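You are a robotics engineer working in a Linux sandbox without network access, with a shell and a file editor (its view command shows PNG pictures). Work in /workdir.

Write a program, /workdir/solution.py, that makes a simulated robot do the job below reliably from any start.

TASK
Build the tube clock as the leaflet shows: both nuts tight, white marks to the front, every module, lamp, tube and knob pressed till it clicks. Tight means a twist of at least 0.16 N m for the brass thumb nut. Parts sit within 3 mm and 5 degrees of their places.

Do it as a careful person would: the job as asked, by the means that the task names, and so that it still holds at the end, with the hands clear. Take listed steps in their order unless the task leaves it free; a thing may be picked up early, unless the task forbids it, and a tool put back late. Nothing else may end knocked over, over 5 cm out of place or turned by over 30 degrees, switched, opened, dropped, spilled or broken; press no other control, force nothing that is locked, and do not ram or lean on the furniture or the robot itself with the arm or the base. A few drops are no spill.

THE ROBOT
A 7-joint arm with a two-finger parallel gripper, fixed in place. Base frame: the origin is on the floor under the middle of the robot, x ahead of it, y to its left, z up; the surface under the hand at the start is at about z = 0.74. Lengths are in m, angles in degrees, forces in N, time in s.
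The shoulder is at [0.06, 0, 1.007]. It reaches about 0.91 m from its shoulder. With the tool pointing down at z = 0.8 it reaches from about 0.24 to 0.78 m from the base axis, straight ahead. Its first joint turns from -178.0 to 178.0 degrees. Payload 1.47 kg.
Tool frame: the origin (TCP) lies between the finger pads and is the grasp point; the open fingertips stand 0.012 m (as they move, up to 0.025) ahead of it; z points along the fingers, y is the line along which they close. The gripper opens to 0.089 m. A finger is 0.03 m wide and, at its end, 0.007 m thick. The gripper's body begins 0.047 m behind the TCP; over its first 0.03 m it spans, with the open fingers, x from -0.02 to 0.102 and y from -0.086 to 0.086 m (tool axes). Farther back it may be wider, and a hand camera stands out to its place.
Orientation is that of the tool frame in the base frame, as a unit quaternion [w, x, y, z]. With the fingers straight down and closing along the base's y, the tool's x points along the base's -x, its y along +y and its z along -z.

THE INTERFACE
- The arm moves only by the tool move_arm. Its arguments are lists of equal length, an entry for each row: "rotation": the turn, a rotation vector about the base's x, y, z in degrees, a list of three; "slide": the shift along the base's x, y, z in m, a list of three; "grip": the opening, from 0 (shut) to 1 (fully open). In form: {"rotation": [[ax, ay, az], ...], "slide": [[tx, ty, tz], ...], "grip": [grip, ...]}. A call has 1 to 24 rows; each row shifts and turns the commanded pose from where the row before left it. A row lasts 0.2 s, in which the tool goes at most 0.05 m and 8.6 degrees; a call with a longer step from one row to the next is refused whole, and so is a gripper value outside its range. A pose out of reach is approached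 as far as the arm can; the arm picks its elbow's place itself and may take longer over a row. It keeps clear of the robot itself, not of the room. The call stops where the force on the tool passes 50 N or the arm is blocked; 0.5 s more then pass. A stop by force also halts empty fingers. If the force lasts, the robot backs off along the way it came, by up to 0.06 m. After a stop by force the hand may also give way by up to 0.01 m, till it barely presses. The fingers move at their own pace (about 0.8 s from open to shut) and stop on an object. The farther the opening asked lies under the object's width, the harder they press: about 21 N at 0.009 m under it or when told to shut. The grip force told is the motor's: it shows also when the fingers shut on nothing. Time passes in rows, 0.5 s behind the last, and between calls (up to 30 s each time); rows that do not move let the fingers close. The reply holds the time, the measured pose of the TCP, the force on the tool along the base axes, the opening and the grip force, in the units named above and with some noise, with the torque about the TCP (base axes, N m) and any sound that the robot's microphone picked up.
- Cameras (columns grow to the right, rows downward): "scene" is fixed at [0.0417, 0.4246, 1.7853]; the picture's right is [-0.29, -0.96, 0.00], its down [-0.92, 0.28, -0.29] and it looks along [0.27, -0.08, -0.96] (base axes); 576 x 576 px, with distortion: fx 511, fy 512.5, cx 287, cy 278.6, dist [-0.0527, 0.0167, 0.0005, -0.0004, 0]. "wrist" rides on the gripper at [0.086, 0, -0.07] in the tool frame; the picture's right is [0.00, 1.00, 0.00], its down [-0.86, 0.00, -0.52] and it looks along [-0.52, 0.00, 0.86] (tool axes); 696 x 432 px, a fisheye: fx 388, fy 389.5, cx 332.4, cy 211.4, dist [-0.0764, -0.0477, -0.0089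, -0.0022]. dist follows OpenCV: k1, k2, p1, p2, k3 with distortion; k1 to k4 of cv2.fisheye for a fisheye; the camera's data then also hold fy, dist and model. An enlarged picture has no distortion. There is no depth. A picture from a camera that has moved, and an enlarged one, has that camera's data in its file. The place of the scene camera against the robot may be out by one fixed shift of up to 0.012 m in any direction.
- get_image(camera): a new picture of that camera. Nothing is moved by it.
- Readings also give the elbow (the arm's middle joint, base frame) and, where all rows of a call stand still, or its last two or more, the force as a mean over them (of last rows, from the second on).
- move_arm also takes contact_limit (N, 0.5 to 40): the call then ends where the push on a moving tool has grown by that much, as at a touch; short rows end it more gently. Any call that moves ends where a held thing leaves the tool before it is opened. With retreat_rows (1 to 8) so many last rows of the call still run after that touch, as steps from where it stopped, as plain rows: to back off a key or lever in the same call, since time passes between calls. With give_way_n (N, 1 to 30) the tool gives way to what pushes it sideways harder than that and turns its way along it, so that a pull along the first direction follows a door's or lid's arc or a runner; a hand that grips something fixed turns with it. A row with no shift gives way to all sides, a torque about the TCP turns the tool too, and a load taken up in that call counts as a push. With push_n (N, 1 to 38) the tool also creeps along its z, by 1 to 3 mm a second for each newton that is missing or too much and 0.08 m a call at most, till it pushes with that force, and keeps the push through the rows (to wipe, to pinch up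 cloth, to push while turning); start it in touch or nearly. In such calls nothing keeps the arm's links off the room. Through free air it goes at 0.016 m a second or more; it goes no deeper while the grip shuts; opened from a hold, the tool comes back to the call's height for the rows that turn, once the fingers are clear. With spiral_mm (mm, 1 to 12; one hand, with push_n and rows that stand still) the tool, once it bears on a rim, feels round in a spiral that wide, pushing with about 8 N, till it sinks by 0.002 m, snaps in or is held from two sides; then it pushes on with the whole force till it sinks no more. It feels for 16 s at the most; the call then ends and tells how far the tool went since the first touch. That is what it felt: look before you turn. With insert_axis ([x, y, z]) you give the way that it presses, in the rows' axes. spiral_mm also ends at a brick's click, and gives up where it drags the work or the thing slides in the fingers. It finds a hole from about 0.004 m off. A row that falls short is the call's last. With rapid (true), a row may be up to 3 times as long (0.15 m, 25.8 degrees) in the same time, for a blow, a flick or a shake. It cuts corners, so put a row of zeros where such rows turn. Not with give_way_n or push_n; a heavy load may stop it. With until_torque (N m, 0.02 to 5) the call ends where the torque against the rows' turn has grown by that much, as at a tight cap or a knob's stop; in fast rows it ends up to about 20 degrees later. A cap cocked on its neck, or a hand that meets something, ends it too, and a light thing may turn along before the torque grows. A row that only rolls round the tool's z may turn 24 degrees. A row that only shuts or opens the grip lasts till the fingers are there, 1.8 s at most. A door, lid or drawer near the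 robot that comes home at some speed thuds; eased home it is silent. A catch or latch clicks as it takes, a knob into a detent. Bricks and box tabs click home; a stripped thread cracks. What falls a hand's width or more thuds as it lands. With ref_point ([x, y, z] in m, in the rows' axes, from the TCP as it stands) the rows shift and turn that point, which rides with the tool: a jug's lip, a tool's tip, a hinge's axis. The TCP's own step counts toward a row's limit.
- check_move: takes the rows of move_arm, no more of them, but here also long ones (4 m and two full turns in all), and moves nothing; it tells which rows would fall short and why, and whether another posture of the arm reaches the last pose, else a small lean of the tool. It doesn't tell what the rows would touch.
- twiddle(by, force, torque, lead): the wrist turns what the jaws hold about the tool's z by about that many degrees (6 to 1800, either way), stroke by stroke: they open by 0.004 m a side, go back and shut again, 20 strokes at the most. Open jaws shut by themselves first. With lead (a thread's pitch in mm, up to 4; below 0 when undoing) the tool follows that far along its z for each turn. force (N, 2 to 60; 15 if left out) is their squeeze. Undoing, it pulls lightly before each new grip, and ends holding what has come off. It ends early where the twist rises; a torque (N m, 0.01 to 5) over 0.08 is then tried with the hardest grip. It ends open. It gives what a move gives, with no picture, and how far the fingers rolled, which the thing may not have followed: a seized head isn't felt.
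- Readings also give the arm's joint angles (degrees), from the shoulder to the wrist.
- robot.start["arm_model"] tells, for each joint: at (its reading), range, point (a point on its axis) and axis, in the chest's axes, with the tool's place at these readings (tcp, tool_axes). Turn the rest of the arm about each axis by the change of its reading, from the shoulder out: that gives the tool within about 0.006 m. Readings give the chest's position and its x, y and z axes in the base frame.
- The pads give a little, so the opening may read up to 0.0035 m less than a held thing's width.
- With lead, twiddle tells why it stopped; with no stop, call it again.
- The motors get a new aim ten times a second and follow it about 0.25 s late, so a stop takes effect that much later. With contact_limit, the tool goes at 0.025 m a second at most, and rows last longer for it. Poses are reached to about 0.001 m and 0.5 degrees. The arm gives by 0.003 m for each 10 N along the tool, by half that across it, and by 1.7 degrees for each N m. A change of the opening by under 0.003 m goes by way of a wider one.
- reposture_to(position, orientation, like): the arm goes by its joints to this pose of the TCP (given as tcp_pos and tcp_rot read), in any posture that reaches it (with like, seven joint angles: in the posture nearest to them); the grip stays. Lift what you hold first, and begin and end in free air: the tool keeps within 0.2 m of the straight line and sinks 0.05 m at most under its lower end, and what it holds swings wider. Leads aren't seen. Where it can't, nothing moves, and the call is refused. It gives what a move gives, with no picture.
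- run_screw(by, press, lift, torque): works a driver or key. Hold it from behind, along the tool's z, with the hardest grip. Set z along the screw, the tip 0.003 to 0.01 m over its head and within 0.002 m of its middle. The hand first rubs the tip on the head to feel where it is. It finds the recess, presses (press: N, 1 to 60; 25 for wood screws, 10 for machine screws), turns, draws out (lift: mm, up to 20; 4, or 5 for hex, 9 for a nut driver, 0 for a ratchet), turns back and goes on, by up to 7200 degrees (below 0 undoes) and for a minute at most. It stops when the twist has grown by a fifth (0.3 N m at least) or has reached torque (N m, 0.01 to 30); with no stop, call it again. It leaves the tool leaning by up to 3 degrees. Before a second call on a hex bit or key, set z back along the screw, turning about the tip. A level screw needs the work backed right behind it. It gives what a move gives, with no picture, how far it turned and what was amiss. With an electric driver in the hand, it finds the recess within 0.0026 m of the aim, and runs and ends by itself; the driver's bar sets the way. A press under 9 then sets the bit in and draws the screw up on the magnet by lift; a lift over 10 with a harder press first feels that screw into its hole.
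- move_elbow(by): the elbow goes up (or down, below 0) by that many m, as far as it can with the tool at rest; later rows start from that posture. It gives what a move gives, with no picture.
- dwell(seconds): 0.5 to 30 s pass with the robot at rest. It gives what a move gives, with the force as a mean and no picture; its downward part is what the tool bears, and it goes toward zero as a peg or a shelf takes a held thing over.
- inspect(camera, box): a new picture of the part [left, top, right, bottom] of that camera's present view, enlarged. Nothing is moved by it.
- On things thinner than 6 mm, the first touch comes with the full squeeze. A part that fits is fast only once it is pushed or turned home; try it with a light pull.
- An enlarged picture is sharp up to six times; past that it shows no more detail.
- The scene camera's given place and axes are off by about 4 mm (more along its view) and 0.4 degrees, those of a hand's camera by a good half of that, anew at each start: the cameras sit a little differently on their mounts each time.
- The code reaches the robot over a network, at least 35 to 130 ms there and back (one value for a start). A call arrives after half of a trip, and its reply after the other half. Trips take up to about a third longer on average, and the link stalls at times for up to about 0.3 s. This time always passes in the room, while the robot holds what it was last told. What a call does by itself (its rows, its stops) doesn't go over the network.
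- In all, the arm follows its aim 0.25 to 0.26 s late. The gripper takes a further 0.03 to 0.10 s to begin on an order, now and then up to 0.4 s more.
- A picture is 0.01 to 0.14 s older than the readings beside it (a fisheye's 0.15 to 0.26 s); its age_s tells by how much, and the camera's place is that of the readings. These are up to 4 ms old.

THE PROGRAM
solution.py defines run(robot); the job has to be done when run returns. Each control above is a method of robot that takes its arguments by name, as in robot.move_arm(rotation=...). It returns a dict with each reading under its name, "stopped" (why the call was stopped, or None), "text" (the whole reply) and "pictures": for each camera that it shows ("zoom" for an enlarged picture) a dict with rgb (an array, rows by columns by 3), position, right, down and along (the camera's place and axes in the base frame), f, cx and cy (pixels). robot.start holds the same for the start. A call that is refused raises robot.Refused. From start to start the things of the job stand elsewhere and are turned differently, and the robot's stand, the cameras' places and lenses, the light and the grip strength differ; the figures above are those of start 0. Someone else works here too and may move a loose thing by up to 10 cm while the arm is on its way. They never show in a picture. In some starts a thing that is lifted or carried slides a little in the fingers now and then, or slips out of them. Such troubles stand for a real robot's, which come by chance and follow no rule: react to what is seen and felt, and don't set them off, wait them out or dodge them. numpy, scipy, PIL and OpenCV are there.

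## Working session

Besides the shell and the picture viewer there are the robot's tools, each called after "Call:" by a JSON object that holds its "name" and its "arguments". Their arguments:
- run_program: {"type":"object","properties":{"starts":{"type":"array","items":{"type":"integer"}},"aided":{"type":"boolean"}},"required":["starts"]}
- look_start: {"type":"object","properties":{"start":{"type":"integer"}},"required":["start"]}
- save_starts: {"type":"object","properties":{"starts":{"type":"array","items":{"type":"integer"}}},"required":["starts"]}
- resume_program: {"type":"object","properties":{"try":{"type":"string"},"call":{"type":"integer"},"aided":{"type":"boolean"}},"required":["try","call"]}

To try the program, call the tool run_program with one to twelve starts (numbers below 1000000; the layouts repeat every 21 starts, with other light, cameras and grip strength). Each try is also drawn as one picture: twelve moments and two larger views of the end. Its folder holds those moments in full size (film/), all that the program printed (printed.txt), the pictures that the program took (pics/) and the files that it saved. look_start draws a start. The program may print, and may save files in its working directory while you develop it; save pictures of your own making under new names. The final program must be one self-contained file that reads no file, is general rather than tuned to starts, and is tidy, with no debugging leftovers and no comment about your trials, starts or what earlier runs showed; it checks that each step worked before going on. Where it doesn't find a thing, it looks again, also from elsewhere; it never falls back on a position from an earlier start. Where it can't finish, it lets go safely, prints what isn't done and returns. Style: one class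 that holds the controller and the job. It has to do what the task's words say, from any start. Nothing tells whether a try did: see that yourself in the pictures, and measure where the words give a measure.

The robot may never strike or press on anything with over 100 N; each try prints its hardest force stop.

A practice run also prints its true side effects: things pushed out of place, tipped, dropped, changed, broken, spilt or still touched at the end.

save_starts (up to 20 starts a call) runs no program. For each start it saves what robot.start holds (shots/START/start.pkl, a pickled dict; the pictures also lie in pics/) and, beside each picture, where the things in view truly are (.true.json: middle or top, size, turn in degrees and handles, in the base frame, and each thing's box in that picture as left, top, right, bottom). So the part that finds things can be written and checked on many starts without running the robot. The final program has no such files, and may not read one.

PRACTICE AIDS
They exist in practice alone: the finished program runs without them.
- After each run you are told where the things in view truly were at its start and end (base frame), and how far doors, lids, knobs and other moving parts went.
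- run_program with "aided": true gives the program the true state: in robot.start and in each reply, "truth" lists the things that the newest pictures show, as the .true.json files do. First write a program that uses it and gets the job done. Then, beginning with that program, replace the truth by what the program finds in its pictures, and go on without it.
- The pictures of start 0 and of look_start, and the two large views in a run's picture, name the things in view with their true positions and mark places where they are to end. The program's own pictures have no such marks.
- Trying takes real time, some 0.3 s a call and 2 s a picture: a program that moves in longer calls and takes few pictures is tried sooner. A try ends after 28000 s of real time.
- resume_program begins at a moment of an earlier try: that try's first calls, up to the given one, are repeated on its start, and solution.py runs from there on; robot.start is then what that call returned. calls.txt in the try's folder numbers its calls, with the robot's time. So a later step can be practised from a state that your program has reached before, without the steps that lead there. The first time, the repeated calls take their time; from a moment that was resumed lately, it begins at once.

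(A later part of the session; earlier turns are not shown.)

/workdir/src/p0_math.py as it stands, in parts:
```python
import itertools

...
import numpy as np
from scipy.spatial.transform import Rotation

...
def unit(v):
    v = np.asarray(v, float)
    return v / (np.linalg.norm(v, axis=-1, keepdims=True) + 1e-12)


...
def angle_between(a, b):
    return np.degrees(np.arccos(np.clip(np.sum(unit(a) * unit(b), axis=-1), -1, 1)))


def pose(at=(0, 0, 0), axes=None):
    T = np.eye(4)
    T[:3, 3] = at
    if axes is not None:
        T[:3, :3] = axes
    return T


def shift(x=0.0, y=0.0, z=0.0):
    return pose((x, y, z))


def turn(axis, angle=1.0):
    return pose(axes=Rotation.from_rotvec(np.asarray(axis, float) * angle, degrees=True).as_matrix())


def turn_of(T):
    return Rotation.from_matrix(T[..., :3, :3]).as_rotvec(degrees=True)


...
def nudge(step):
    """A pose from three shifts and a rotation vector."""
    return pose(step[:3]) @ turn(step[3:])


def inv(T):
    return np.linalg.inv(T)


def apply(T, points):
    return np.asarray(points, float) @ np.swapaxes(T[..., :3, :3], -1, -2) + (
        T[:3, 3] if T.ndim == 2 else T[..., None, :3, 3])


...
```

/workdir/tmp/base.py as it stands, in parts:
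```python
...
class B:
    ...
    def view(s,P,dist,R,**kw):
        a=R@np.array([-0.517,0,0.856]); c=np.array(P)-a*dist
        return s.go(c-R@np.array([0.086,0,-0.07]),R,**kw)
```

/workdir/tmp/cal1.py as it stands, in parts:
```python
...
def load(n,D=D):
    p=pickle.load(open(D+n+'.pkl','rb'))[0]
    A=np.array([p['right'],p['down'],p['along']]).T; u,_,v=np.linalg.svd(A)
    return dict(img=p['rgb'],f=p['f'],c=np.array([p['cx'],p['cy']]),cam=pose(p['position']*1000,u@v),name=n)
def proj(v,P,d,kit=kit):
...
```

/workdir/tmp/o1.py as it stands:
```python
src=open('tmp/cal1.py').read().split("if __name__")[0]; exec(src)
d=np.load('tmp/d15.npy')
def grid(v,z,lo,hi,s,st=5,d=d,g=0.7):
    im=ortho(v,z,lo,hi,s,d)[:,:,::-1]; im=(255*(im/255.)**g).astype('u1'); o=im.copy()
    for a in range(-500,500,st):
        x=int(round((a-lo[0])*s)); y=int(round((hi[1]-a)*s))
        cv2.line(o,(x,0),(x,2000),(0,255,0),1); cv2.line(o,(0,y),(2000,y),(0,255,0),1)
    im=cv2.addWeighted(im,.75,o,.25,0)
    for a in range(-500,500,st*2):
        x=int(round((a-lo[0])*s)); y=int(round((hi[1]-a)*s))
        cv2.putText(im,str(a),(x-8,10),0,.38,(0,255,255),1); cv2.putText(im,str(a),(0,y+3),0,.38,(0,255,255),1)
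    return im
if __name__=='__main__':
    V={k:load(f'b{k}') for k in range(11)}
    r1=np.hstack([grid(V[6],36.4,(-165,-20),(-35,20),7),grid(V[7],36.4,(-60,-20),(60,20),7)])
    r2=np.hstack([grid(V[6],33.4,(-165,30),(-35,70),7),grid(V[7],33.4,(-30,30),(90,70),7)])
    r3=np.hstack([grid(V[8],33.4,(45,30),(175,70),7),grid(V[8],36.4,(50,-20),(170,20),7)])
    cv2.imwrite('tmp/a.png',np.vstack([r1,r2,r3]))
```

View /workdir/tmp/a.png

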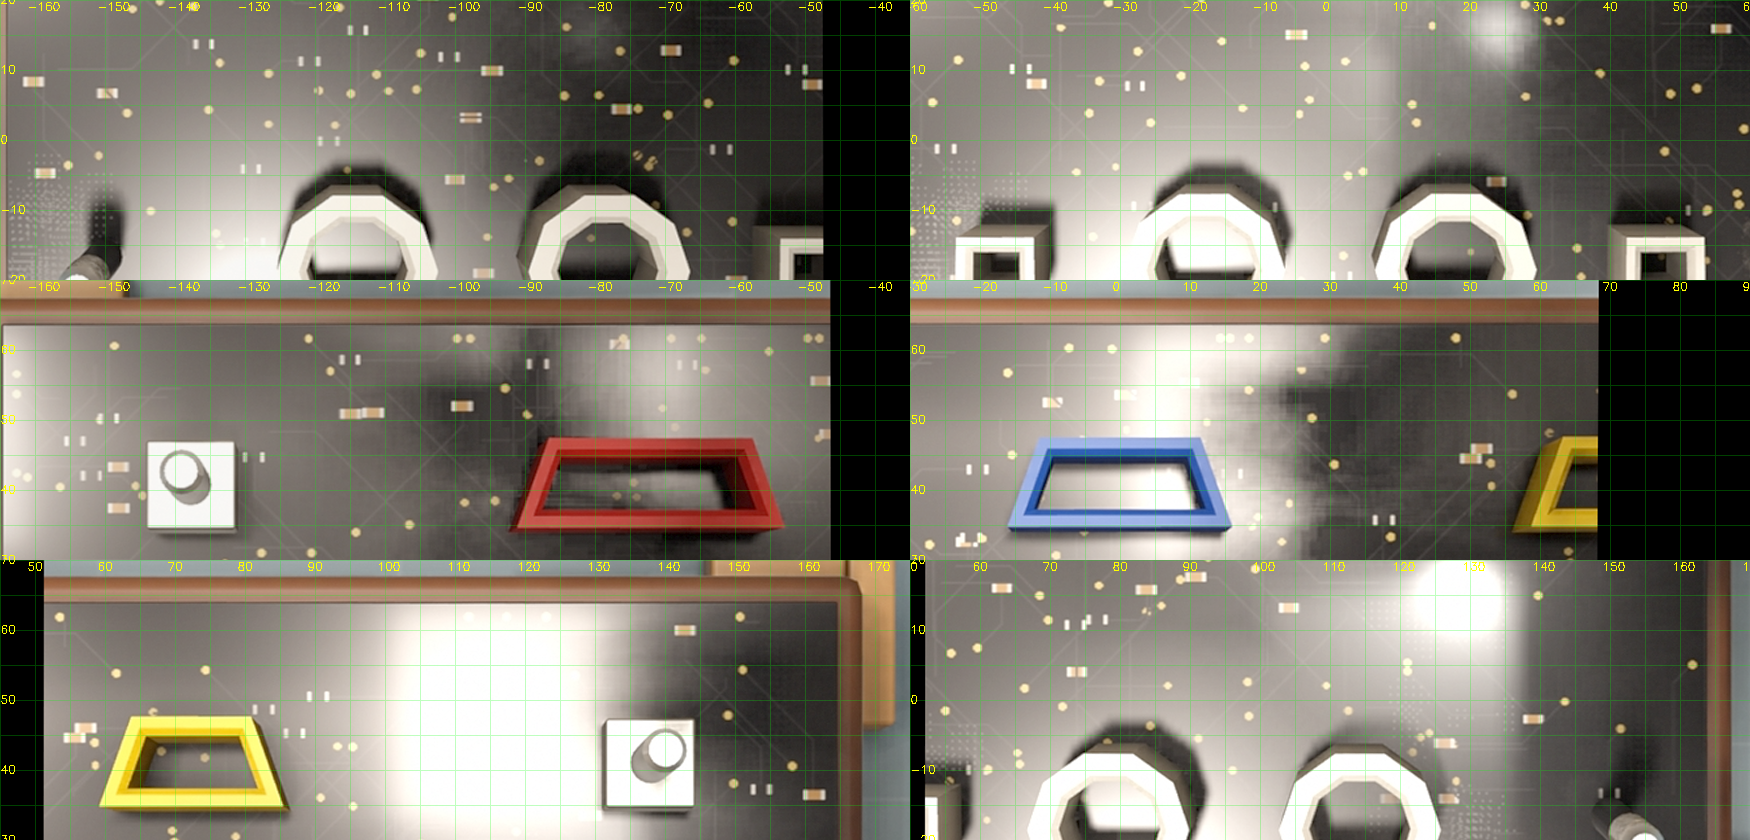

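```bash
cd /workdir/src; sed -i 's/^import itertools$/import itertools\nfrom types import SimpleNamespace as Record/; s/^from scipy.spatial.transform import Rotation$/from scipy.spatial import ConvexHull, cKDTree\nfrom scipy.spatial.transform import Rotation/' p0_math.py
cat > p1_shape.py <<'E'


# ---------------------------------------------------------------------------
# Shapes: convex solids, with lines drawn on their faces.
# ---------------------------------------------------------------------------
def circle(r, x=0.0, y=0.0, sides=36):
    a = (np.arange(sides) + 0.5) * 2 * np.pi / sides
    return np.c_[x + r * np.cos(a), y + r * np.sin(a)]


def oblong(length, width, x=0.0, y=0.0, taper=0.0):
    a, b = length / 2, width / 2
    return np.array([[-a, -b], [a, -b], [a - taper, b], [taper - a, b]]) + (x, y)


def level(outline, z):
    return np.c_[outline, np.full(len(outline), float(z))]


def prism(outline, low, high):
    return np.vstack([level(outline, low), level(outline, high)])


def lathe(*profile):
    return np.vstack([level(circle(r), z) for r, z in profile])


def dots(a, b, step):
    n = max(1, int(round(np.linalg.norm(b - a) / step)))
    return a + np.outer((np.arange(n) + 0.5) / n, b - a)


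def solid(corners, colour, edges="all"):
    """A convex body. edges: 'all', 'top' (of its upper face alone), 'outline' or 'none'."""
    hull = ConvexHull(corners)
    return Record(corners=corners, hull=hull, colour=colour, edges=edges,
                  planes=np.unique(hull.equations.round(5), axis=0))


def shape(solids, lines=(), step=1.5):
    """Samples the edges and faces of solids; lines are (closed loop, its face's normal)."""
    rows, skin = [], []
    for index, body in enumerate(solids):
        hull, normals = body.hull, body.hull.equations[:, :3]
        for i, corners in enumerate(hull.simplices):
            for k, j in enumerate(hull.neighbors[i]):
                bend = angle_between(normals[i], normals[j])
                a, b = hull.points[np.delete(corners, k)]
                on_top = max(normals[i, 2], normals[j, 2]) > 0.99
                if j < i or bend < 1 or body.edges == "none" or (body.edges == "top" and not on_top):
                    continue
                sharp = bend > 32 and body.edges != "outline"
                rows += [[*p, *unit(b - a), *normals[i], *normals[j], sharp, index] for p in dots(a, b, step)]
        triangles = hull.points[hull.simplices]
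        area = np.linalg.norm(np.cross(triangles[:, 1] - triangles[:, 0], triangles[:, 2] - triangles[:, 0]), axis=1) / 2
        count = np.arange(int(area.sum() / (1.6 * step) ** 2) + 1) + 0.5
        face = np.searchsorted(np.cumsum(area), count / len(count) * area.sum())
        u, v = np.sqrt(count * 0.7549 % 1)[:, None], (count * 0.5698 % 1)[:, None]
        a, b, c = triangles[face].transpose(1, 0, 2)
        skin.append(np.c_[(1 - u) * a + u * (1 - v) * b + u * v * c, normals[face], np.full(len(face), index)])
    for loop, normal in lines:
        for a, b in zip(loop, np.roll(loop, -1, axis=0)):
            rows += [[*p, *unit(b - a), *normal, *normal, True, -1] for p in dots(a, b, step)]
    return Record(solids=solids, edges=np.array(rows), skin=np.vstack(skin),
                  corners=np.vstack([body.corners for body in solids]))


def hidden(solids, eye, points):
    """Which points the opaque solids hide from the eye."""
    covered = np.zeros(len(points), bool)
    length = np.linalg.norm(eye - points, axis=1, keepdims=True)
    ray = (eye - points) / length
    for body in solids:
        if body.colour == "glass":
            continue
        middle = body.corners.mean(0)
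        near = np.flatnonzero(~covered & (np.linalg.norm(np.cross(middle - points, ray), axis=1)
                                          < np.linalg.norm(body.corners - middle, axis=1).max()))
        outside = points[near] @ body.planes[:, :3].T + body.planes[:, 3] + 0.05
        rate = ray[near] @ body.planes[:, :3].T + 1e-9
        cross = -outside / rate
        enter = np.where(rate < 0, cross, 0).max(1, initial=0.3)
        leave = np.where(rate > 0, cross, length[near]).min(1, initial=1e4)
        covered[near] = enter < leave
    return covered


def contour(form, eye):
    """The edge samples (point, tangent, solid) of a shape that show from the eye."""
    e = form.edges
    ray = eye - e[:, :3]
    first, second = np.sum(ray * e[:, 6:9], 1) > 0, np.sum(ray * e[:, 9:12], 1) > 0
    e = e[(first != second) | (first & (e[:, 12] > 0))]
    e = e[~hidden(form.solids, eye, e[:, :3])]
    return e[:, :3], e[:, 3:6], e[:, 13].astype(int)
E
cat > p3_fit.py <<'E'


# ---------------------------------------------------------------------------
# Fitting shapes to pictures. A view has image, f, centre and camera (its pose).
# ---------------------------------------------------------------------------
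def project(view, points, T=None):
    """Pixels of points that are given in the frame T."""
    to_camera = inv(view.camera) if T is None else inv(view.camera) @ T
    p = apply(to_camera, points)
    return view.centre + view.f * p[..., :2] / np.maximum(p[..., 2:], 1.0)


def sample(image, pixels):
    flat = pixels.reshape(-1, 2).astype(np.float32)
    grid = np.vstack([flat, np.zeros((-len(flat) % 512 or 512, 2), np.float32)]).reshape(-1, 512, 2)
    values = cv2.remap(image, grid, None, cv2.INTER_LINEAR, borderMode=cv2.BORDER_REPLICATE)
    return values.reshape(-1, *image.shape[2:])[:len(flat)].reshape(*pixels.shape[:-1], *image.shape[2:])


def in_sight(view, points, others=()):
    """Which points (kit frame) lie in the picture and behind neither the hand nor the other things."""
    pixels = project(view, points)
    seen = np.all((pixels > 3) & (pixels < np.array(view.image.shape[1::-1]) - 4), axis=1)
    for form, T in [*others, *view.hand]:
        if seen.any():
            seen[seen] = ~hidden(form.solids, apply(inv(T), view.camera[:3, 3]), apply(inv(T), points[seen]))
    return seen


def edge_samples(view, form, T, others=()):
    """The shape's visible edge points (own frame), with their pixels and normals in the picture."""
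    points, tangents, _ = contour(form, apply(inv(T), view.camera[:3, 3]))
    seen = in_sight(view, apply(T, points), others)
    points, tangents = points[seen], tangents[seen]
    pixels = project(view, points, T)
    along = unit(project(view, points + 0.1 * tangents, T) - pixels)
    return points, pixels, along @ np.array([[0.0, 1.0], [-1.0, 0.0]])


def edge_matches(view, form, T, span, others=()):
    """Looks across each model edge, up to span mm, for the picture's edge."""
    points, pixels, normals = edge_samples(view, form, T, others)
    scale = view.f / np.linalg.norm(apply(T, points) - view.camera[:3, 3], axis=1)
    reach = int(np.ceil(max(span * scale.mean(), 2.0))) + 2 if len(points) else 3
    steps = np.arange(-reach - 1, reach + 2.0)
    sideways = normals[:, ::-1] * (1, -1)
    profile = np.mean([sample(view.image, (pixels + k * sideways)[:, None] + steps[:, None] * normals[:, None])
                       for k in (-2, 0, 2)], axis=0)
    slope = np.linalg.norm(profile[:, 2:] - profile[:, :-2], axis=2)
    contrast = slope / (25 + np.maximum(profile[:, 2:], profile[:, :-2]).mean(2))
    peak = (slope[:, 1:-1] >= slope[:, :-2]) & (slope[:, 1:-1] > slope[:, 2:])
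    offsets = steps[2:-2]
    strength = peak * contrast[:, 1:-1] ** 2 / (contrast[:, 1:-1] ** 2 + 0.09 ** 2)
    best = np.argmax(strength * np.exp(-(offsets / reach) ** 2), axis=1)
    row = np.arange(len(points))
    before, top, after = (slope[row, best + k] for k in range(3))
    offset = offsets[best] + np.clip(0.5 * (before - after) / (before - 2 * top + after - 1e-6), -0.5, 0.5)
    return Record(points=points, normals=normals, pixels=pixels + offset[:, None] * normals,
                  weight=strength[row, best], scale=scale, miss=offset / scale)


def misses(view, match, T):
    return np.sum((project(view, match.points, T) - match.pixels) * match.normals, axis=1) / match.scale


def solve(residual, weight, x, stiffness, width):
    """Robust Gauss-Newton steps; stiffness draws x toward zero."""
    for _ in range(4):
        r = residual(x)
        J = np.stack([residual(x + 0.01 * e) - r for e in np.eye(len(x))], axis=1) / 0.01
        w = weight / (1 + (r / width) ** 2) ** 2
        x = x - np.linalg.solve(J.T @ (w[:, None] * J) + np.diag(stiffness), J.T @ (w * r) + stiffness * x)
    return x


def fit(views, form, place, stiffness, spans=(2.5, 1.5, 0.8, 0.5), others=()):
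    """The pose place(x) at which the shape's edges lie on the pictures' edges."""
    stiffness = np.asarray(stiffness, float)
    x = np.zeros(len(stiffness))
    for span in spans:
        matches = [edge_matches(view, form, place(x), span, others) for view in views]

        def residual(x):
            T = place(x)
            return np.concatenate([misses(view, match, T) for view, match in zip(views, matches)])

        x = solve(residual, np.concatenate([match.weight for match in matches]), x, stiffness, 0.6 * span)
    return place(x)


def edge_support(views, form, T, others=(), slack=0.45):
    """The share of the shape's visible edges that the pictures bear out."""
    matches = [edge_matches(view, form, T, 2 * slack, others) for view in views]
    votes = np.concatenate([m.weight * np.exp(-(m.miss / np.maximum(slack, 1.2 / m.scale)) ** 2) for m in matches])
    return votes.sum() / max(len(votes), 25)
E
cat > ../tmp/dev.py <<'E'
import pickle,sys,glob,time,os
for f in ['p0_math','p1_shape','p3_fit']: exec(open(f'/workdir/src/{f}.py').read())
np.set_printoptions(precision=2,suppress=True,linewidth=170)
def loadv(path,kit,d):
    p=pickle.load(open(path,'rb'))[0]
    A=np.array([p['right'],p['down'],p['along']]).T; u,_,v=np.linalg.svd(A)
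    told=pose(p['position']*1000,u@v)
    return Record(rgb=p['rgb'],image=cv2.GaussianBlur(p['rgb'].astype('f4'),(0,0),1.0),f=p['f'],centre=np.array([p['cx'],p['cy']]),told=told,camera=inv(kit)@told@nudge(d),hand=[],name=os.path.basename(path)[:-4])
def overlay(v,items,size=450,crop=True,g=0.7,flip=True):
    P=np.vstack([edge_samples(v,f,T)[1] for f,T in items]+[np.zeros((0,2))])
    im=(255*(v.rgb[:,:,::-1]/255.)**g).astype('u1')
    if crop and len(P): lo,hi=P.min(0),P.max(0); c=(lo+hi)/2; h=(hi-lo).max()/2*1.15+5
    else: c=np.array([348,348.]); h=348
    s=size/2/h; M=np.array([[s,0,size/2-s*c[0]],[0,s,size/2-s*c[1]]])
    if flip: M=np.array([[-s,0,size/2+s*c[0]],[0,-s,size/2+s*c[1]]])
    im=cv2.warpAffine(im,M,(size,size),flags=cv2.INTER_CUBIC)
    for p in P@M[:,:2].T+M[:,2]: cv2.circle(im,(int(p[0]*16),int(p[1]*16)),14,(255,0,255),-1,cv2.LINE_AA,4)
    cv2.putText(im,v.name,(4,14),0,.5,(0,255,0),1); return im
def sheet(ims,cols,out='/workdir/tmp/a.png'):
    ims=list(ims)
    while len(ims)%cols: ims.append(ims[0]*0)
    cv2.imwrite(out,np.vstack([np.hstack(ims[i:i+cols]) for i in range(0,len(ims),cols)]))
def sharpness(views,form,T):
    s=[]
    for v in views:
        _,p,n=edge_samples(v,form,T)
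        a,b=sample(v.image,p+1.2*n),sample(v.image,p-1.2*n)
        c=np.linalg.norm(a-b,axis=1)/(40+np.maximum(a,b).mean(1)); s.append(np.sqrt(c+0.01))
    return np.concatenate(s).mean()
def tune(build,par,views,T,place,stiff,rounds=(0.6,0.25,0.1),fixed=()):
    par=dict(par)
    for st in rounds:
        if place: T0=T; T=fit(views,build(**par),lambda x:place(T0,x),stiff,spans=(max(2.5*st,.5),0.5))
        for k in par:
            if k in fixed: continue
            sc=[sharpness(views,build(**{**par,k:par[k]+st*j}),T) for j in range(-3,4)]
            par[k]=round(par[k]+st*(np.argmax(sc)-3),2)
    return {k:float(v) for k,v in par.items()},T
E
cd ..; cat > tmp/o2.py <<'E'
exec(open('tmp/o1.py').read().split("if __name__")[0].replace('exec(src)','exec(src)') if False else '')
src=open('tmp/o1.py').read().replace("if __name__=='__main__':","if False:"); exec(src)
V={k:load(f'b{k}') for k in range(11)}
cv2.imwrite('tmp/a.png',np.hstack([grid(V[1],36.4,(2,-35),(58,-3),15,st=2,g=1.5),grid(V[4],36.4,(-58,-35),(-2,-3),15,st=2,g=1.5)]))
E
python3 tmp/o2.py
```

```text
(no output)
```

View /workdir/tmp/a.png

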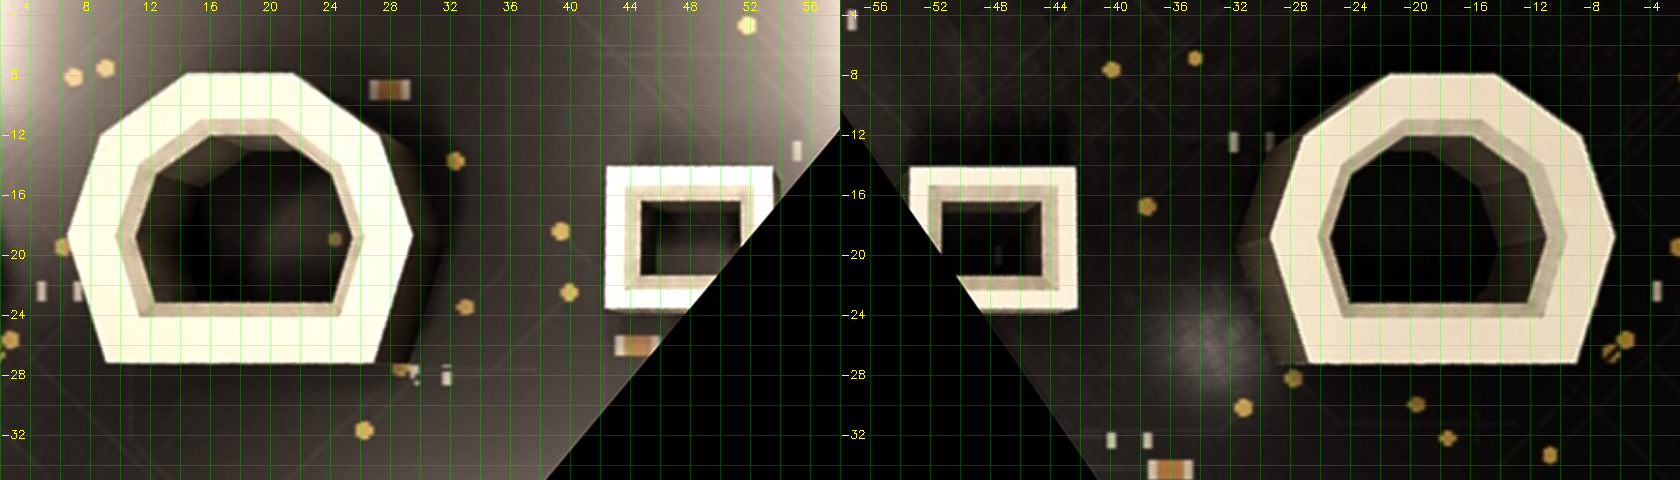

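```bash
cd /workdir; cat > tmp/m1.py <<'E'
exec(open('tmp/dev.py').read())
def keyed(r,flat):
    a=np.radians(np.arange(0,181,36)); x=r-flat*np.tan(np.radians(18))
    return np.vstack([r*np.c_[np.cos(a),np.sin(a)],[[-x,-flat],[x,-flat]]])
def board(top=36.4,r=11.5,flat=8.35,x1=18,x2=78,x3=114,lx=48,ll=11.3,lw=9.5,hz=33.4,hy=60,hw=13,tp=4.5,rl=38.5,bl=32,yl=27,rx=-73,yx=73,px=138,pw=12.5,pz=31.5,ltop=36.4):
    S=[solid(prism(keyed(r,flat)+(s*x,0),24.4,top),'white','top') for x in (x1,x2,x3) for s in (-1,1)]
    S+=[solid(prism(oblong(ll,lw,s*lx),24.4,ltop),'white','top') for s in (-1,1)]
    S+=[solid(prism(oblong(l,hw,x,hy,tp),24.4,hz),c,'top') for l,x,c in ((rl,rx,'red'),(bl,0,'blue'),(yl,yx,'yellow'))]
    return shape(S)
def calib(V,form,kit,d,spans):
    for span in spans:
        M=[]
        for v in V: v.camera=inv(kit)@v.told@nudge(d); M.append(edge_matches(v,form,np.eye(4),span))
        def res(x):
            out=[]
            for v,m in zip(V,M):
                v.camera=inv(kit@nudge([*x[6:9],0,0,x[9]]))@v.told@nudge(d+x[:6]); out.append(misses(v,m,None))
            return np.concatenate(out)
        x=solve(res,np.concatenate([m.weight for m in M]),np.zeros(10),np.full(10,0.01),0.6*span)
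        r=res(x); d=d+x[:6]; kit=kit@nudge([*x[6:9],0,0,x[9]])
    return kit,d,np.median(abs(r))
if __name__=='__main__':
    kit=pose((210,380,752))@turn(Z,-45)@shift(y=109.2); d=np.load('tmp/d15.npy')
    V=[loadv(f'runs/009_start15/b{k}.pkl',kit,d) for k in (0,1,2,3,4,5,6,7,8,9,10)]
    import inspect as I
    par={k:p.default for k,p in I.signature(board).parameters.items()}
    for rounds in ((0.25,),(0.08,)):
        kit,d,m=calib(V,board(**par),kit,d,(1.5,.8,.5)); print(kit[:3,3],turn_of(kit),d,m)
        par,_=tune(board,par,V[:6]+V[9:],np.eye(4),None,None,rounds,fixed=('top',)); print(par)
    kit,d,m=calib(V,board(**par),kit,d,(.8,.5)); print(kit[:3,3],turn_of(kit),d,m)
    for v in V:
        T=fit([v],board(**par),lambda x:shift(x[0],x[1]),[.01,.01],(.8,.5)); print(v.name,T[:2,3],round(edge_support([v],board(**par),np.eye(4)),2))
    pickle.dump((kit,d),open('tmp/cal15.pkl','wb'))
E
time python3 tmp/m1.py
```

```text
[287.34 457.2  752.01] [  0.     0.   -45.01] [-1.72  1.92 -1.68 -0.21  0.12  0.1 ] 0.10722673629005439
{'top': 36.4, 'r': 11.75, 'flat': 8.6, 'x1': 18.0, 'x2': 78.0, 'x3': 114.0, 'lx': 48.0, 'll': 11.55, 'lw': 9.75, 'hz': 33.15, 'hy': 60.0, 'hw': 13.0, 'tp': 3.75, 'rl': 39.25, 'bl': 31.5, 'yl': 27.5, 'rx': -72.75, 'yx': 73.0, 'px': 137.25, 'pw': 11.75, 'pz': 30.75, 'ltop': 36.4}
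[287.31 457.23 752.05] [  0.     0.   -45.01] [-1.33  1.83 -1.92 -0.23  0.02  0.09] 0.12035884978360317
{'top': 36.4, 'r': 11.67, 'flat': 8.6, 'x1': 18.0, 'x2': 78.0, 'x3': 114.08, 'lx': 48.08, 'll': 11.55, 'lw': 9.83, 'hz': 33.23, 'hy': 60.0, 'hw': 13.0, 'tp': 3.91, 'rl': 39.25, 'bl': 31.74, 'yl': 27.74, 'rx': -72.59, 'yx': 72.92, 'px': 137.01, 'pw': 11.51, 'pz': 30.51, 'ltop': 36.48}
[287.33 457.22 752.05] [  0.     0.   -45.01] [-1.46  1.87 -1.97 -0.22  0.05  0.1 ] 0.0905864841581673
b0 [0.1  0.03] 0.83
b1 [-0.14 -0.02] 0.82
b2 [ 0.07 -0.03] 0.84
b3 [0.   0.16] 0.82
b4 [ 0.07 -0.11] 0.85
b5 [-0.04  0.19] 0.81
b6 [ 0.02 -0.18] 0.74
b7 [-0.1  0. ] 0.76
b8 [0.08 0.06] 0.73
b9 [-0.04 -0.02] 0.91
b10 [0.05 0.04] 0.92
real	0m21.932s
user	0m19.166s
sys	0m0.178s
```

```bash
cd /workdir; cat > tmp/m2.py <<'E'
exec(open('tmp/m1.py').read().split("if __name__")[0])
import inspect as I
def P(f): return {k:p.default for k,p in I.signature(f).parameters.items()}
if not os.path.exists('tmp/cal12.pkl'):
    B=board(r=11.6,flat=8.5,ll=11.5,lw=9.7,hz=33.3,tp=3.9,rl=39.2,bl=31.8,yl=27.7,rx=-72.7,yx=72.9)
    kit=pose((316,274,752))@turn(Z,-45)@shift(y=109.2); d=np.array([-1.9,.2,0,0,.2,.15])
    V=[loadv(f'runs/008_start12/b{k}{s}.pkl',kit,d) for k in range(8) for s in 'lr']
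    kit,d,m=calib(V,B,kit,d,(3,2,1.5,.8,.5)); print(kit[:3,3],turn_of(kit),d,m); pickle.dump((kit,d),open('tmp/cal12.pkl','wb'))
kit,d=pickle.load(open('tmp/cal12.pkl','rb'))
def views(n): return [loadv(f'runs/008_start12/{n}{j}.pkl',kit,d) for j in range(3)]
def spacer(r=7,h=14,hole=3.9): return shape([solid(lathe((r,0),(r,h)),'brass')],[(level(circle(hole),h),Z)],1)
def nut(r=12,h=16,low=6,hole=3): return shape([solid(lathe((r,low),(r,h)),'brass')],[(level(circle(hole),h),Z)],1)
def knob(r=11.5,h=18,sh=16.5,rt=10,cap=8): return shape([solid(lathe((r,0),(r,sh),(rt,h)),'cream')],[(level(circle(cap),h),Z)],1)
def rod(r,x0,x1,z): return apply(shift(z=z)@turn(Y,90),lathe((r,x0),(r,x1)))
def pcb(c,z0,z1): return solid(prism(oblong(44,28),z0,z1),c)
def yel(z0=8,z1=9.6,bl=24,bw=16,bz=19,r=4.5,rz=16.2,rl=21): return shape([pcb('yellow',z0,z1),solid(prism(oblong(bl,bw),z1,bz),'white','outline'),solid(rod(r,-rl,rl,rz),'black')],step=1)
def red(z0=8,z1=9.6,bl=19,bw=17,bz=23,cx=-16,cy=3,cr=3.5,cz=20,tl=10): return shape([pcb('red',z0,z1),solid(prism(oblong(bl,bw),z1,bz),'black','outline'),solid(prism(circle(cr,cx,cy),z1,cz),'blue','outline')],[(level(oblong(tl,bw),bz),Z)],step=1)
def blue(z0=8,z1=9.6,r=10.5,h=17,rc=9.5,hc=18,cx=16,cl=6,cw=9,cz=11.5): return shape([pcb('blue',z0,z1),solid(lathe((r,z1),(r,h)),'black','outline'),solid(lathe((rc,h),(rc,hc)),'white','top'),solid(prism(oblong(cl,cw,cx),z1,cz),'black','outline')],step=1)
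def mark(r,w,z0,z1): return (np.array([[-w/2,-r,z0],[w/2,-r,z0],[w/2,-r,z1],[-w/2,-r,z1]]),-Y)
def tube(rb=12.5,b0=9,b1=21,rg=13,g1=66,rm=10.5,zm=63,mw=4,m0=11,m1=18,mr=12.8,h=75): return shape([solid(lathe((rb,b0),(rb,b1)),'black'),solid(lathe((rg,b1),*[(rg*np.cos(a),g1+(h-g1)*np.sin(a)) for a in np.radians([0,20,40,60,80])]),'glass','outline'),solid(lathe((rm,zm-.5),(rm,zm)),'mica','top')],[mark(mr,mw,m0,m1)],step=1)
def lamp(rb=6.2,b0=8,b1=20,rg=6,g1=57,h=62,mw=3,m0=10,m1=17,mr=6.4,e1=32,e2=47,er=2.6,eh=4): return shape([solid(lathe((rb,b0),(rb,b1)),'black'),solid(lathe((rg,b1),*[(rg*np.cos(a),g1+(h-g1)*np.sin(a)) for a in np.radians([0,20,40,60,80])]),'glass','outline')]+[solid(lathe((er,e-eh/2),(er,e+eh/2)),'orange','outline') for e in (e1,e2)],[mark(mr,mw,m0,m1)],step=1)
def fas(z0=14,z1=18,L=332,W=44,hr=14.2,sx=150,sr=3.6): return shape([solid(prism(oblong(L,W),z0,z1),'brass')],[(level(circle(hr,x),z1),Z) for x in (78,114)]+[(level(circle(sr,sx),z1),Z)],step=1.5)
if __name__=='__main__':
  ims=[]
  for n,f,T,yaw in [('spa',spacer,shift(-340,-108),0),('nut',nut,shift(250,-106),0),('knob',knob,shift(325,109),0),('yel',yel,shift(255,109,5),1),('red',red,shift(-255,109,5),1),('blue',blue,shift(-345,109,5)@turn(Z,90),1),('tube',tube,shift(250,19,4)@turn(Z,20),1),('lamp',lamp,shift(375,-56,4),1),('fas',fas,shift(0,-109),0)]:
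    if len(sys.argv)>1 and n not in sys.argv: continue
    V=views(n)
    par,T=tune(f,P(f),V,T,lambda T,x:shift(x[0],x[1])@T@turn(Z,x[2]*yaw),[.1,.1,.1],(0.7,0.4,0.2,0.08))
    print(n,par,T[:3,3],turn_of(T),[round(edge_support([v],f(**par),T),2) for v in V],flush=True)
    ims+=[overlay(v,[(f(**par),T)],300) for v in V[:2]]
  sheet(ims,6)
E
time python3 tmp/m2.py
```

```text
[394.07 351.51 752.57] [  0.     0.   -45.13] [-2.    0.25  5.85  0.03  0.2   0.06] 0.14102178346408253
spa {'r': 6.72, 'h': 14.68, 'hole': 3.98} [-341.01 -110.07    0.  ] [0. 0. 0.] [np.float64(0.67), np.float64(0.82), np.float64(0.78)]
nut {'r': 12.0, 'h': 16.3, 'low': 6.82, 'hole': 3.0} [ 249.9  -106.49    0.  ] [0. 0. 0.] [np.float64(0.78), np.float64(0.74), np.float64(0.72)]
knob {'r': 11.0, 'h': 13.86, 'sh': 16.38, 'rt': 5.86, 'cap': 3.86} [324.43 108.87   0.  ] [0. 0. 0.] [np.float64(0.73), np.float64(0.78), np.float64(0.81)]Traceback (most recent call last):
  File "/workdir/tmp/m2.py", line 28, in <module>
    par,T=tune(f,P(f),V,T,lambda T,x:shift(x[0],x[1])@T@turn(Z,x[2]*yaw),[.1,.1,.1],(0.7,0.4,0.2,0.08))
          ~~~~^^^^^^^^^^^^^^^^^^^^^^^^^^^^^^^^^^^^^^^^^^^^^^^^^^^^^^^^^^^^^^^^^^^^^^^^^^^^^^^^^^^^^^^^^
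  File "<string>", line 36, in tune
  File "/workdir/tmp/m2.py", line 16, in yel
    def yel(z0=8,z1=9.6,bl=24,bw=16,bz=19,r=4.5,rz=16.2,rl=21): return shape([pcb('yellow',z0,z1),solid(prism(oblong(bl,bw),z1,bz),'white','outline'),solid(rod(r,-rl,rl,rz),'black')],step=1)
                                                                              ~~~^^^^^^^^^^^^^^^^
  File "/workdir/tmp/m2.py", line 15, in pcb
    def pcb(c,z0,z1): return solid(prism(oblong(44,28),z0,z1),c)
                             ~~~~~^^^^^^^^^^^^^^^^^^^^^^^^^^^^^^
  File "<string>", line 35, in solid
  File "scipy/spatial/_qhull.pyx", line 2492, in scipy.spatial._qhull.ConvexHull.__init__
  File "scipy/spatial/_qhull.pyx", line 356, in scipy.spatial._qhull._Qhull.__init__
scipy.spatial._qhull.QhullError: QH6154 Qhull precision error: Initial simplex is flat (facet 1 is coplanar with the interior point)

While executing:  | qhull i Qt
Options selected for Qhull 2020.2.r 2020/08/31:
  run-id 1131189597  incidence  Qtriangulate  _pre-merge  _zero-centrum
  _max-width 44  Error-roundoff 3.1e-14  _one-merge 2.1e-13
  _near-inside 1.1e-12  Visible-distance 6.1e-14  U-max-coplanar 6.1e-14
  Width-outside 1.2e-13  _wide-facet 3.7e-13  _maxoutside 2.4e-13

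The input to qhull appears to be less than 3 dimensional, or a
computation has overflowed.

Qhull could not construct a clearly convex simplex from points:
- p4(v4):   -22   -14   7.5
- p2(v3):    22    14   7.5
- p1(v2):    22   -14   7.5
- p0(v1):   -22   -14   7.5

The center point is coplanar with a facet, or a vertex is coplanar
with a neighboring facet.  The maximum round off error for
computing distances is 3.1e-14.  The center point, facets and distances
to the center point are as follows:

center point        0       -7      7.5

facet p2 p1 p0 distance= -8.9e-16
facet p4 p1 p0 distance=   -7
facet p4 p2 p0 distance= -5.9
facet p4 p2 p1 distance=    0

These points either have a maximum or minimum x-coordinate, or
they maximize the determinant for k coordinates.  Trial points
are first selected from points that maximize a coordinate.

The min and max coordinates for each dimension are:
  0:       -22        22  difference=   44
  1:       -14        14  difference=   28
  2:       7.5       7.5  difference= 8.882e-16

If the input should be full dimensional, you have several options that
may determine an initial simplex:
  - use 'QJ'  to joggle the input and make it full dimensional
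  - use 'QbB' to scale the points to the unit cube
  - use 'QR0' to randomly rotate the input for different maximum points
  - use 'Qs'  to search all points for the initial simplex
  - use 'En'  to specify a maximum roundoff error less than 3.1e-14.
  - trace execution with 'T3' to see the determinant for each point.

If the input is lower dimensional:
  - use 'QJ' to joggle the input and make it full dimensional
  - use 'Qbk:0Bk:0' to delete coordinate k from the input.  You should
    pick the coordinate with the least range.  The hull will have the
    correct topology.
  - determine the flat containing the points, rotate the points
    into a coordinate plane, and delete the other coordinates.
  - add one or more points to make the input full dimensional.


real	0m18.676s
user	0m16.602s
sys	0m0.321s
```

View /workdir/tmp/a.png

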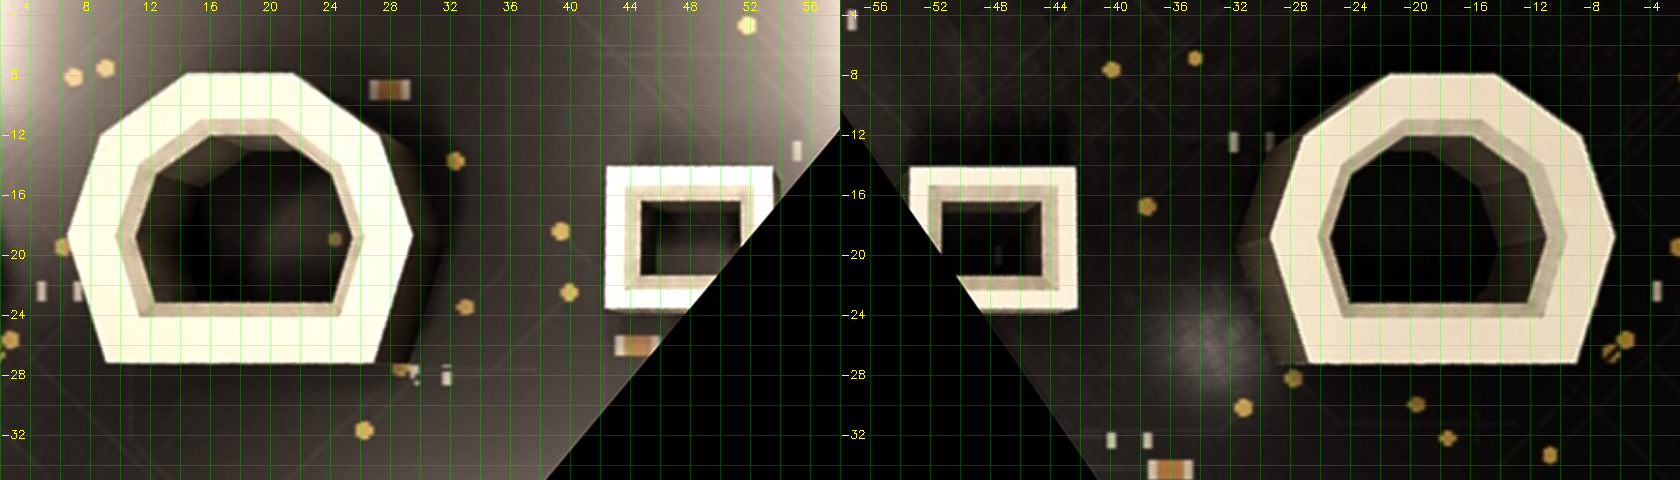

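```bash
cd /workdir; cat >> tmp/dev.py <<'E'
def rect(v,O,U,W,lo,hi,s,st=2,g=0.6):
    x,y=np.meshgrid(np.arange(lo[0],hi[0],1/s),np.arange(hi[1],lo[1],-1/s))
    uv=project(v,np.array(O)+x[...,None]*U+y[...,None]*W).astype('f4')
    im=cv2.remap(v.rgb,uv[...,0],uv[...,1],cv2.INTER_CUBIC)[:,:,::-1]; im=(255*(im/255.)**g).astype('u1'); o=im.copy()
    for a in range(-500,500,st):
        x=int(round((a-lo[0])*s)); y=int(round((hi[1]-a)*s))
        cv2.line(o,(x,0),(x,2000),(0,255,0),1); cv2.line(o,(0,y),(2000,y),(0,255,0),1)
    im=cv2.addWeighted(im,.82,o,.18,0)
    for a in range(-500,500,st*2):
        x=int(round((a-lo[0])*s)); y=int(round((hi[1]-a)*s))
        cv2.putText(im,str(a),(x-8,10),0,.38,(255,0,255),1); cv2.putText(im,str(a),(0,y+3),0,.38,(255,0,255),1)
    return im
def side(v,O,lo,hi,s,**k):
    U=unit(np.cross(Z,v.camera[:3,3]-O)); return rect(v,O,U,Z,lo,hi,s,**k)
def pack(ims,out='/workdir/tmp/a.png'):
    H=max(i.shape[0] for i in ims); cv2.imwrite(out,np.hstack([np.pad(i,((0,H-i.shape[0]),(0,4),(0,0))) for i in ims]))
E
cat > tmp/m3.py <<'E'
exec(open('tmp/m2.py').read().split("if __name__=='__main__':\n  ims")[0])
k15,d15=pickle.load(open('tmp/cal15.pkl','rb'))
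lt=loadv('runs/009_start15/lt0.pkl',k15,d15)
a=np.radians(138-90); ax=np.array([np.cos(a),np.sin(a),0])
pack([side(views('tube')[0],np.array([250,18.8,0]),(-20,-4),(20,86),9),side(views('lamp')[0],np.array([375,-56.2,0]),(-14,-8),(14,72),10),
 np.vstack([side(views('knob')[0],np.array([324.5,108.9,0]),(-16,-12),(16,30),10),side(views('nut')[0],np.array([249.9,-106.5,0]),(-16,-10),(16,30),10)]),
 rect(lt,(255,43-109.2,13),np.cross(ax,Z),ax,(-20,-45),(20,45),9)])
print(lt.camera[:3,3], views('tube')[0].camera[:3,3]-(250,19,0), views('lamp')[0].camera[:3,3]-(375,-56,0))
E
python3 tmp/m3.py 2>&1 | tail -3
```

```text
[222.98 -68.61 211.31] [  89.6  -123.62  191.99] [  80.7  -110.44  171.39]
```

View /workdir/tmp/a.png

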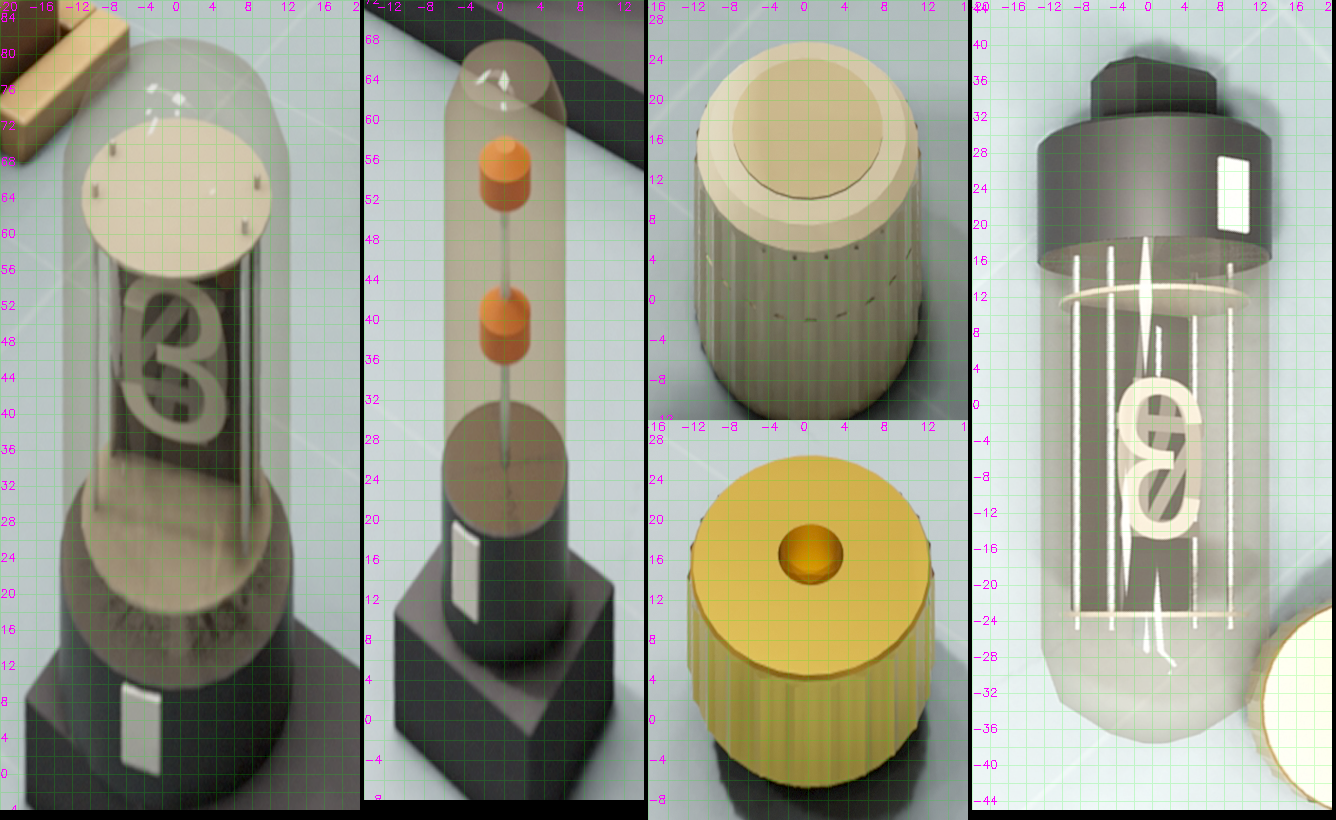

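```bash
cd /workdir; cat > tmp/m4.py <<'E'
exec(open('tmp/m2.py').read().split("if __name__=='__main__':\n  ims")[0])
def knob(r=11.2,h=17,sh=15.3,rt=10,cap=7.5): return shape([solid(lathe((r,0),(r,sh),(rt,h)),'cream')],[(level(circle(cap),h+.3),Z)],1)
def dome(rg,b1,g1,h): return lathe((rg,b1),*[(rg*np.cos(a),g1+(h-g1)*np.sin(a)) for a in np.radians([0,20,40,60,80])])
def tube(rb=13,b0=7.5,b1=21.5,rg=12.6,g1=63,rm=10.5,zm=60.6,zl=25,mw=4.5,m0=10.5,m1=19,mr=13.3,h=75): return shape([solid(lathe((rb,b0),(rb,b1)),'black'),solid(dome(rg,b1,g1,h),'glass','outline'),solid(lathe((rm,zm-.5),(rm,zm)),'mica','top'),solid(lathe((rm,zl-.5),(rm,zl)),'mica','top')],[mark(mr,mw,m0,m1)],step=1)
def lamp(rb=6.3,b0=7.5,b1=21.5,rg=6.2,g1=55.5,h=62,mw=3.2,m0=10.5,m1=19,mr=6.6,e1=35.5,e2=50.5,er=2.6,eh=3.5): return shape([solid(lathe((rb,b0),(rb,b1)),'black'),solid(dome(rg,b1,g1,h),'glass','outline')]+[solid(lathe((er,e-eh/2),(er,e+eh/2)),'orange','outline') for e in (e1,e2)],[mark(mr,mw,m0,m1)],step=1)
def yel(z1=9.6,bl=24,bw=16,bz=18,r=4.5,rz=16,rl=21): return shape([pcb('yellow',z1-1.6,z1),solid(prism(oblong(bl,bw),z1,bz),'white','outline'),solid(rod(r,-rl,rl,rz),'black')],step=1)
def red(z1=9.6,bl=19,bw=17,bz=23,cx=-16,cy=3,cr=3.5,cz=20,tl=10): return shape([pcb('red',z1-1.6,z1),solid(prism(oblong(bl,bw),z1,bz),'black','outline'),solid(prism(circle(cr,cx,cy),z1,cz),'blue','outline')],[(level(oblong(tl,bw),bz),Z)],step=1)
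def blue(z1=9.6,r=10.5,h=17,rc=9.5,cx=16,cl=6,cw=9): return shape([pcb('blue',z1-1.6,z1),solid(lathe((r,z1),(r,h)),'black','outline'),solid(lathe((rc,h),(rc,h+1)),'white','top'),solid(prism(oblong(cl,cw,cx),z1,z1+2),'black','outline')],step=1)
def fas(z1=18,L=332,W=44,hr=14.2,sx=150,sr=3.6): return shape([solid(prism(oblong(L,W),z1-4,z1),'brass')],[(level(circle(hr,x),z1),Z) for x in (78,114)]+[(level(circle(sr,sx),z1),Z)],step=1.5)
if __name__=='__main__':
  ims=[]
  for n,f,T,yaw in [('knob',knob,shift(324.5,109),0),('yel',yel,shift(255,109,5),1),('red',red,shift(-255,109,5),1),('blue',blue,shift(-345,109,5)@turn(Z,90),1),('tube',tube,shift(250,19,3.7)@turn(Z,20),1),('lamp',lamp,shift(375,-56,4),1),('fas',fas,shift(0,-109),0)]:
    V=views(n)
    par,T=tune(f,P(f),V,T,lambda T,x:shift(x[0],x[1])@T@turn(Z,x[2]*yaw),[.1,.1,.1],(0.4,0.25,0.1) if n in('yel','red','blue','fas') else (0.15,0.07))
    print(n,par,T[:3,3],turn_of(T),np.array([edge_support([v],f(**par),T) for v in V]),flush=True)
    if n!='knob': ims+=[overlay(v,[(f(**par),T)],300) for v in V[:2]]
  sheet(ims,6)
E
time python3 tmp/m4.py 2>&1 | tail -12
```

```text
knob {'r': 11.19, 'h': 17.66, 'sh': 15.75, 'rt': 10.0, 'cap': 7.5} [324.31 108.89   0.  ] [0. 0. 0.] [0.61 0.6  0.63]
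yel {'z1': 8.7, 'bl': 24.45, 'bw': 16.05, 'bz': 18.5, 'r': 4.5, 'rz': 16.1, 'rl': 21.0} [254.52 108.57   5.  ] [ 0.    0.   -0.03] [0.81 0.78 0.74]
red {'z1': 8.7, 'bl': 19.65, 'bw': 17.25, 'bz': 22.7, 'cx': -16.3, 'cy': 3.65, 'cr': 3.6, 'cz': 19.8, 'tl': 11.1} [-255.34  108.7     5.  ] [ 0.    0.   -0.22] [0.46 0.58 0.45]
blue {'z1': 8.35, 'r': 11.5, 'h': 16.2, 'rc': 10.15, 'cx': 15.1, 'cl': 6.3, 'cw': 9.95} [-345.34  108.1     5.  ] [ 0.    0.   89.99] [0.47 0.81 0.57]
tube {'rb': 12.93, 'b0': 8.16, 'b1': 21.41, 'rg': 12.68, 'g1': 63.66, 'rm': 10.49, 'zm': 61.12, 'zl': 25.66, 'mw': 4.28, 'm0': 10.88, 'm1': 19.66, 'mr': 13.15, 'h': 75.66} [249.68  18.43   3.7 ] [ 0.    0.   20.66] [0.73 0.6  0.71]
lamp {'rb': 6.37, 'b0': 8.16, 'b1': 21.5, 'rg': 6.12, 'g1': 56.16, 'h': 62.66, 'mw': 3.49, 'm0': 9.84, 'm1': 19.66, 'mr': 6.45, 'e1': 35.65, 'e2': 50.73, 'er': 2.45, 'eh': 3.28} [375.05 -56.28   4.  ] [ 0.    0.   -0.33] [0.83 0.82 0.72]
fas {'z1': 18.35, 'L': 332.3, 'W': 44.15, 'hr': 14.05, 'sx': 152.05, 'sr': 3.45} [   0.01 -109.77    0.  ] [0. 0. 0.] [0.88 0.71 0.83]
real	1m34.087s
user	1m27.019s
sys	0m0.279s
```

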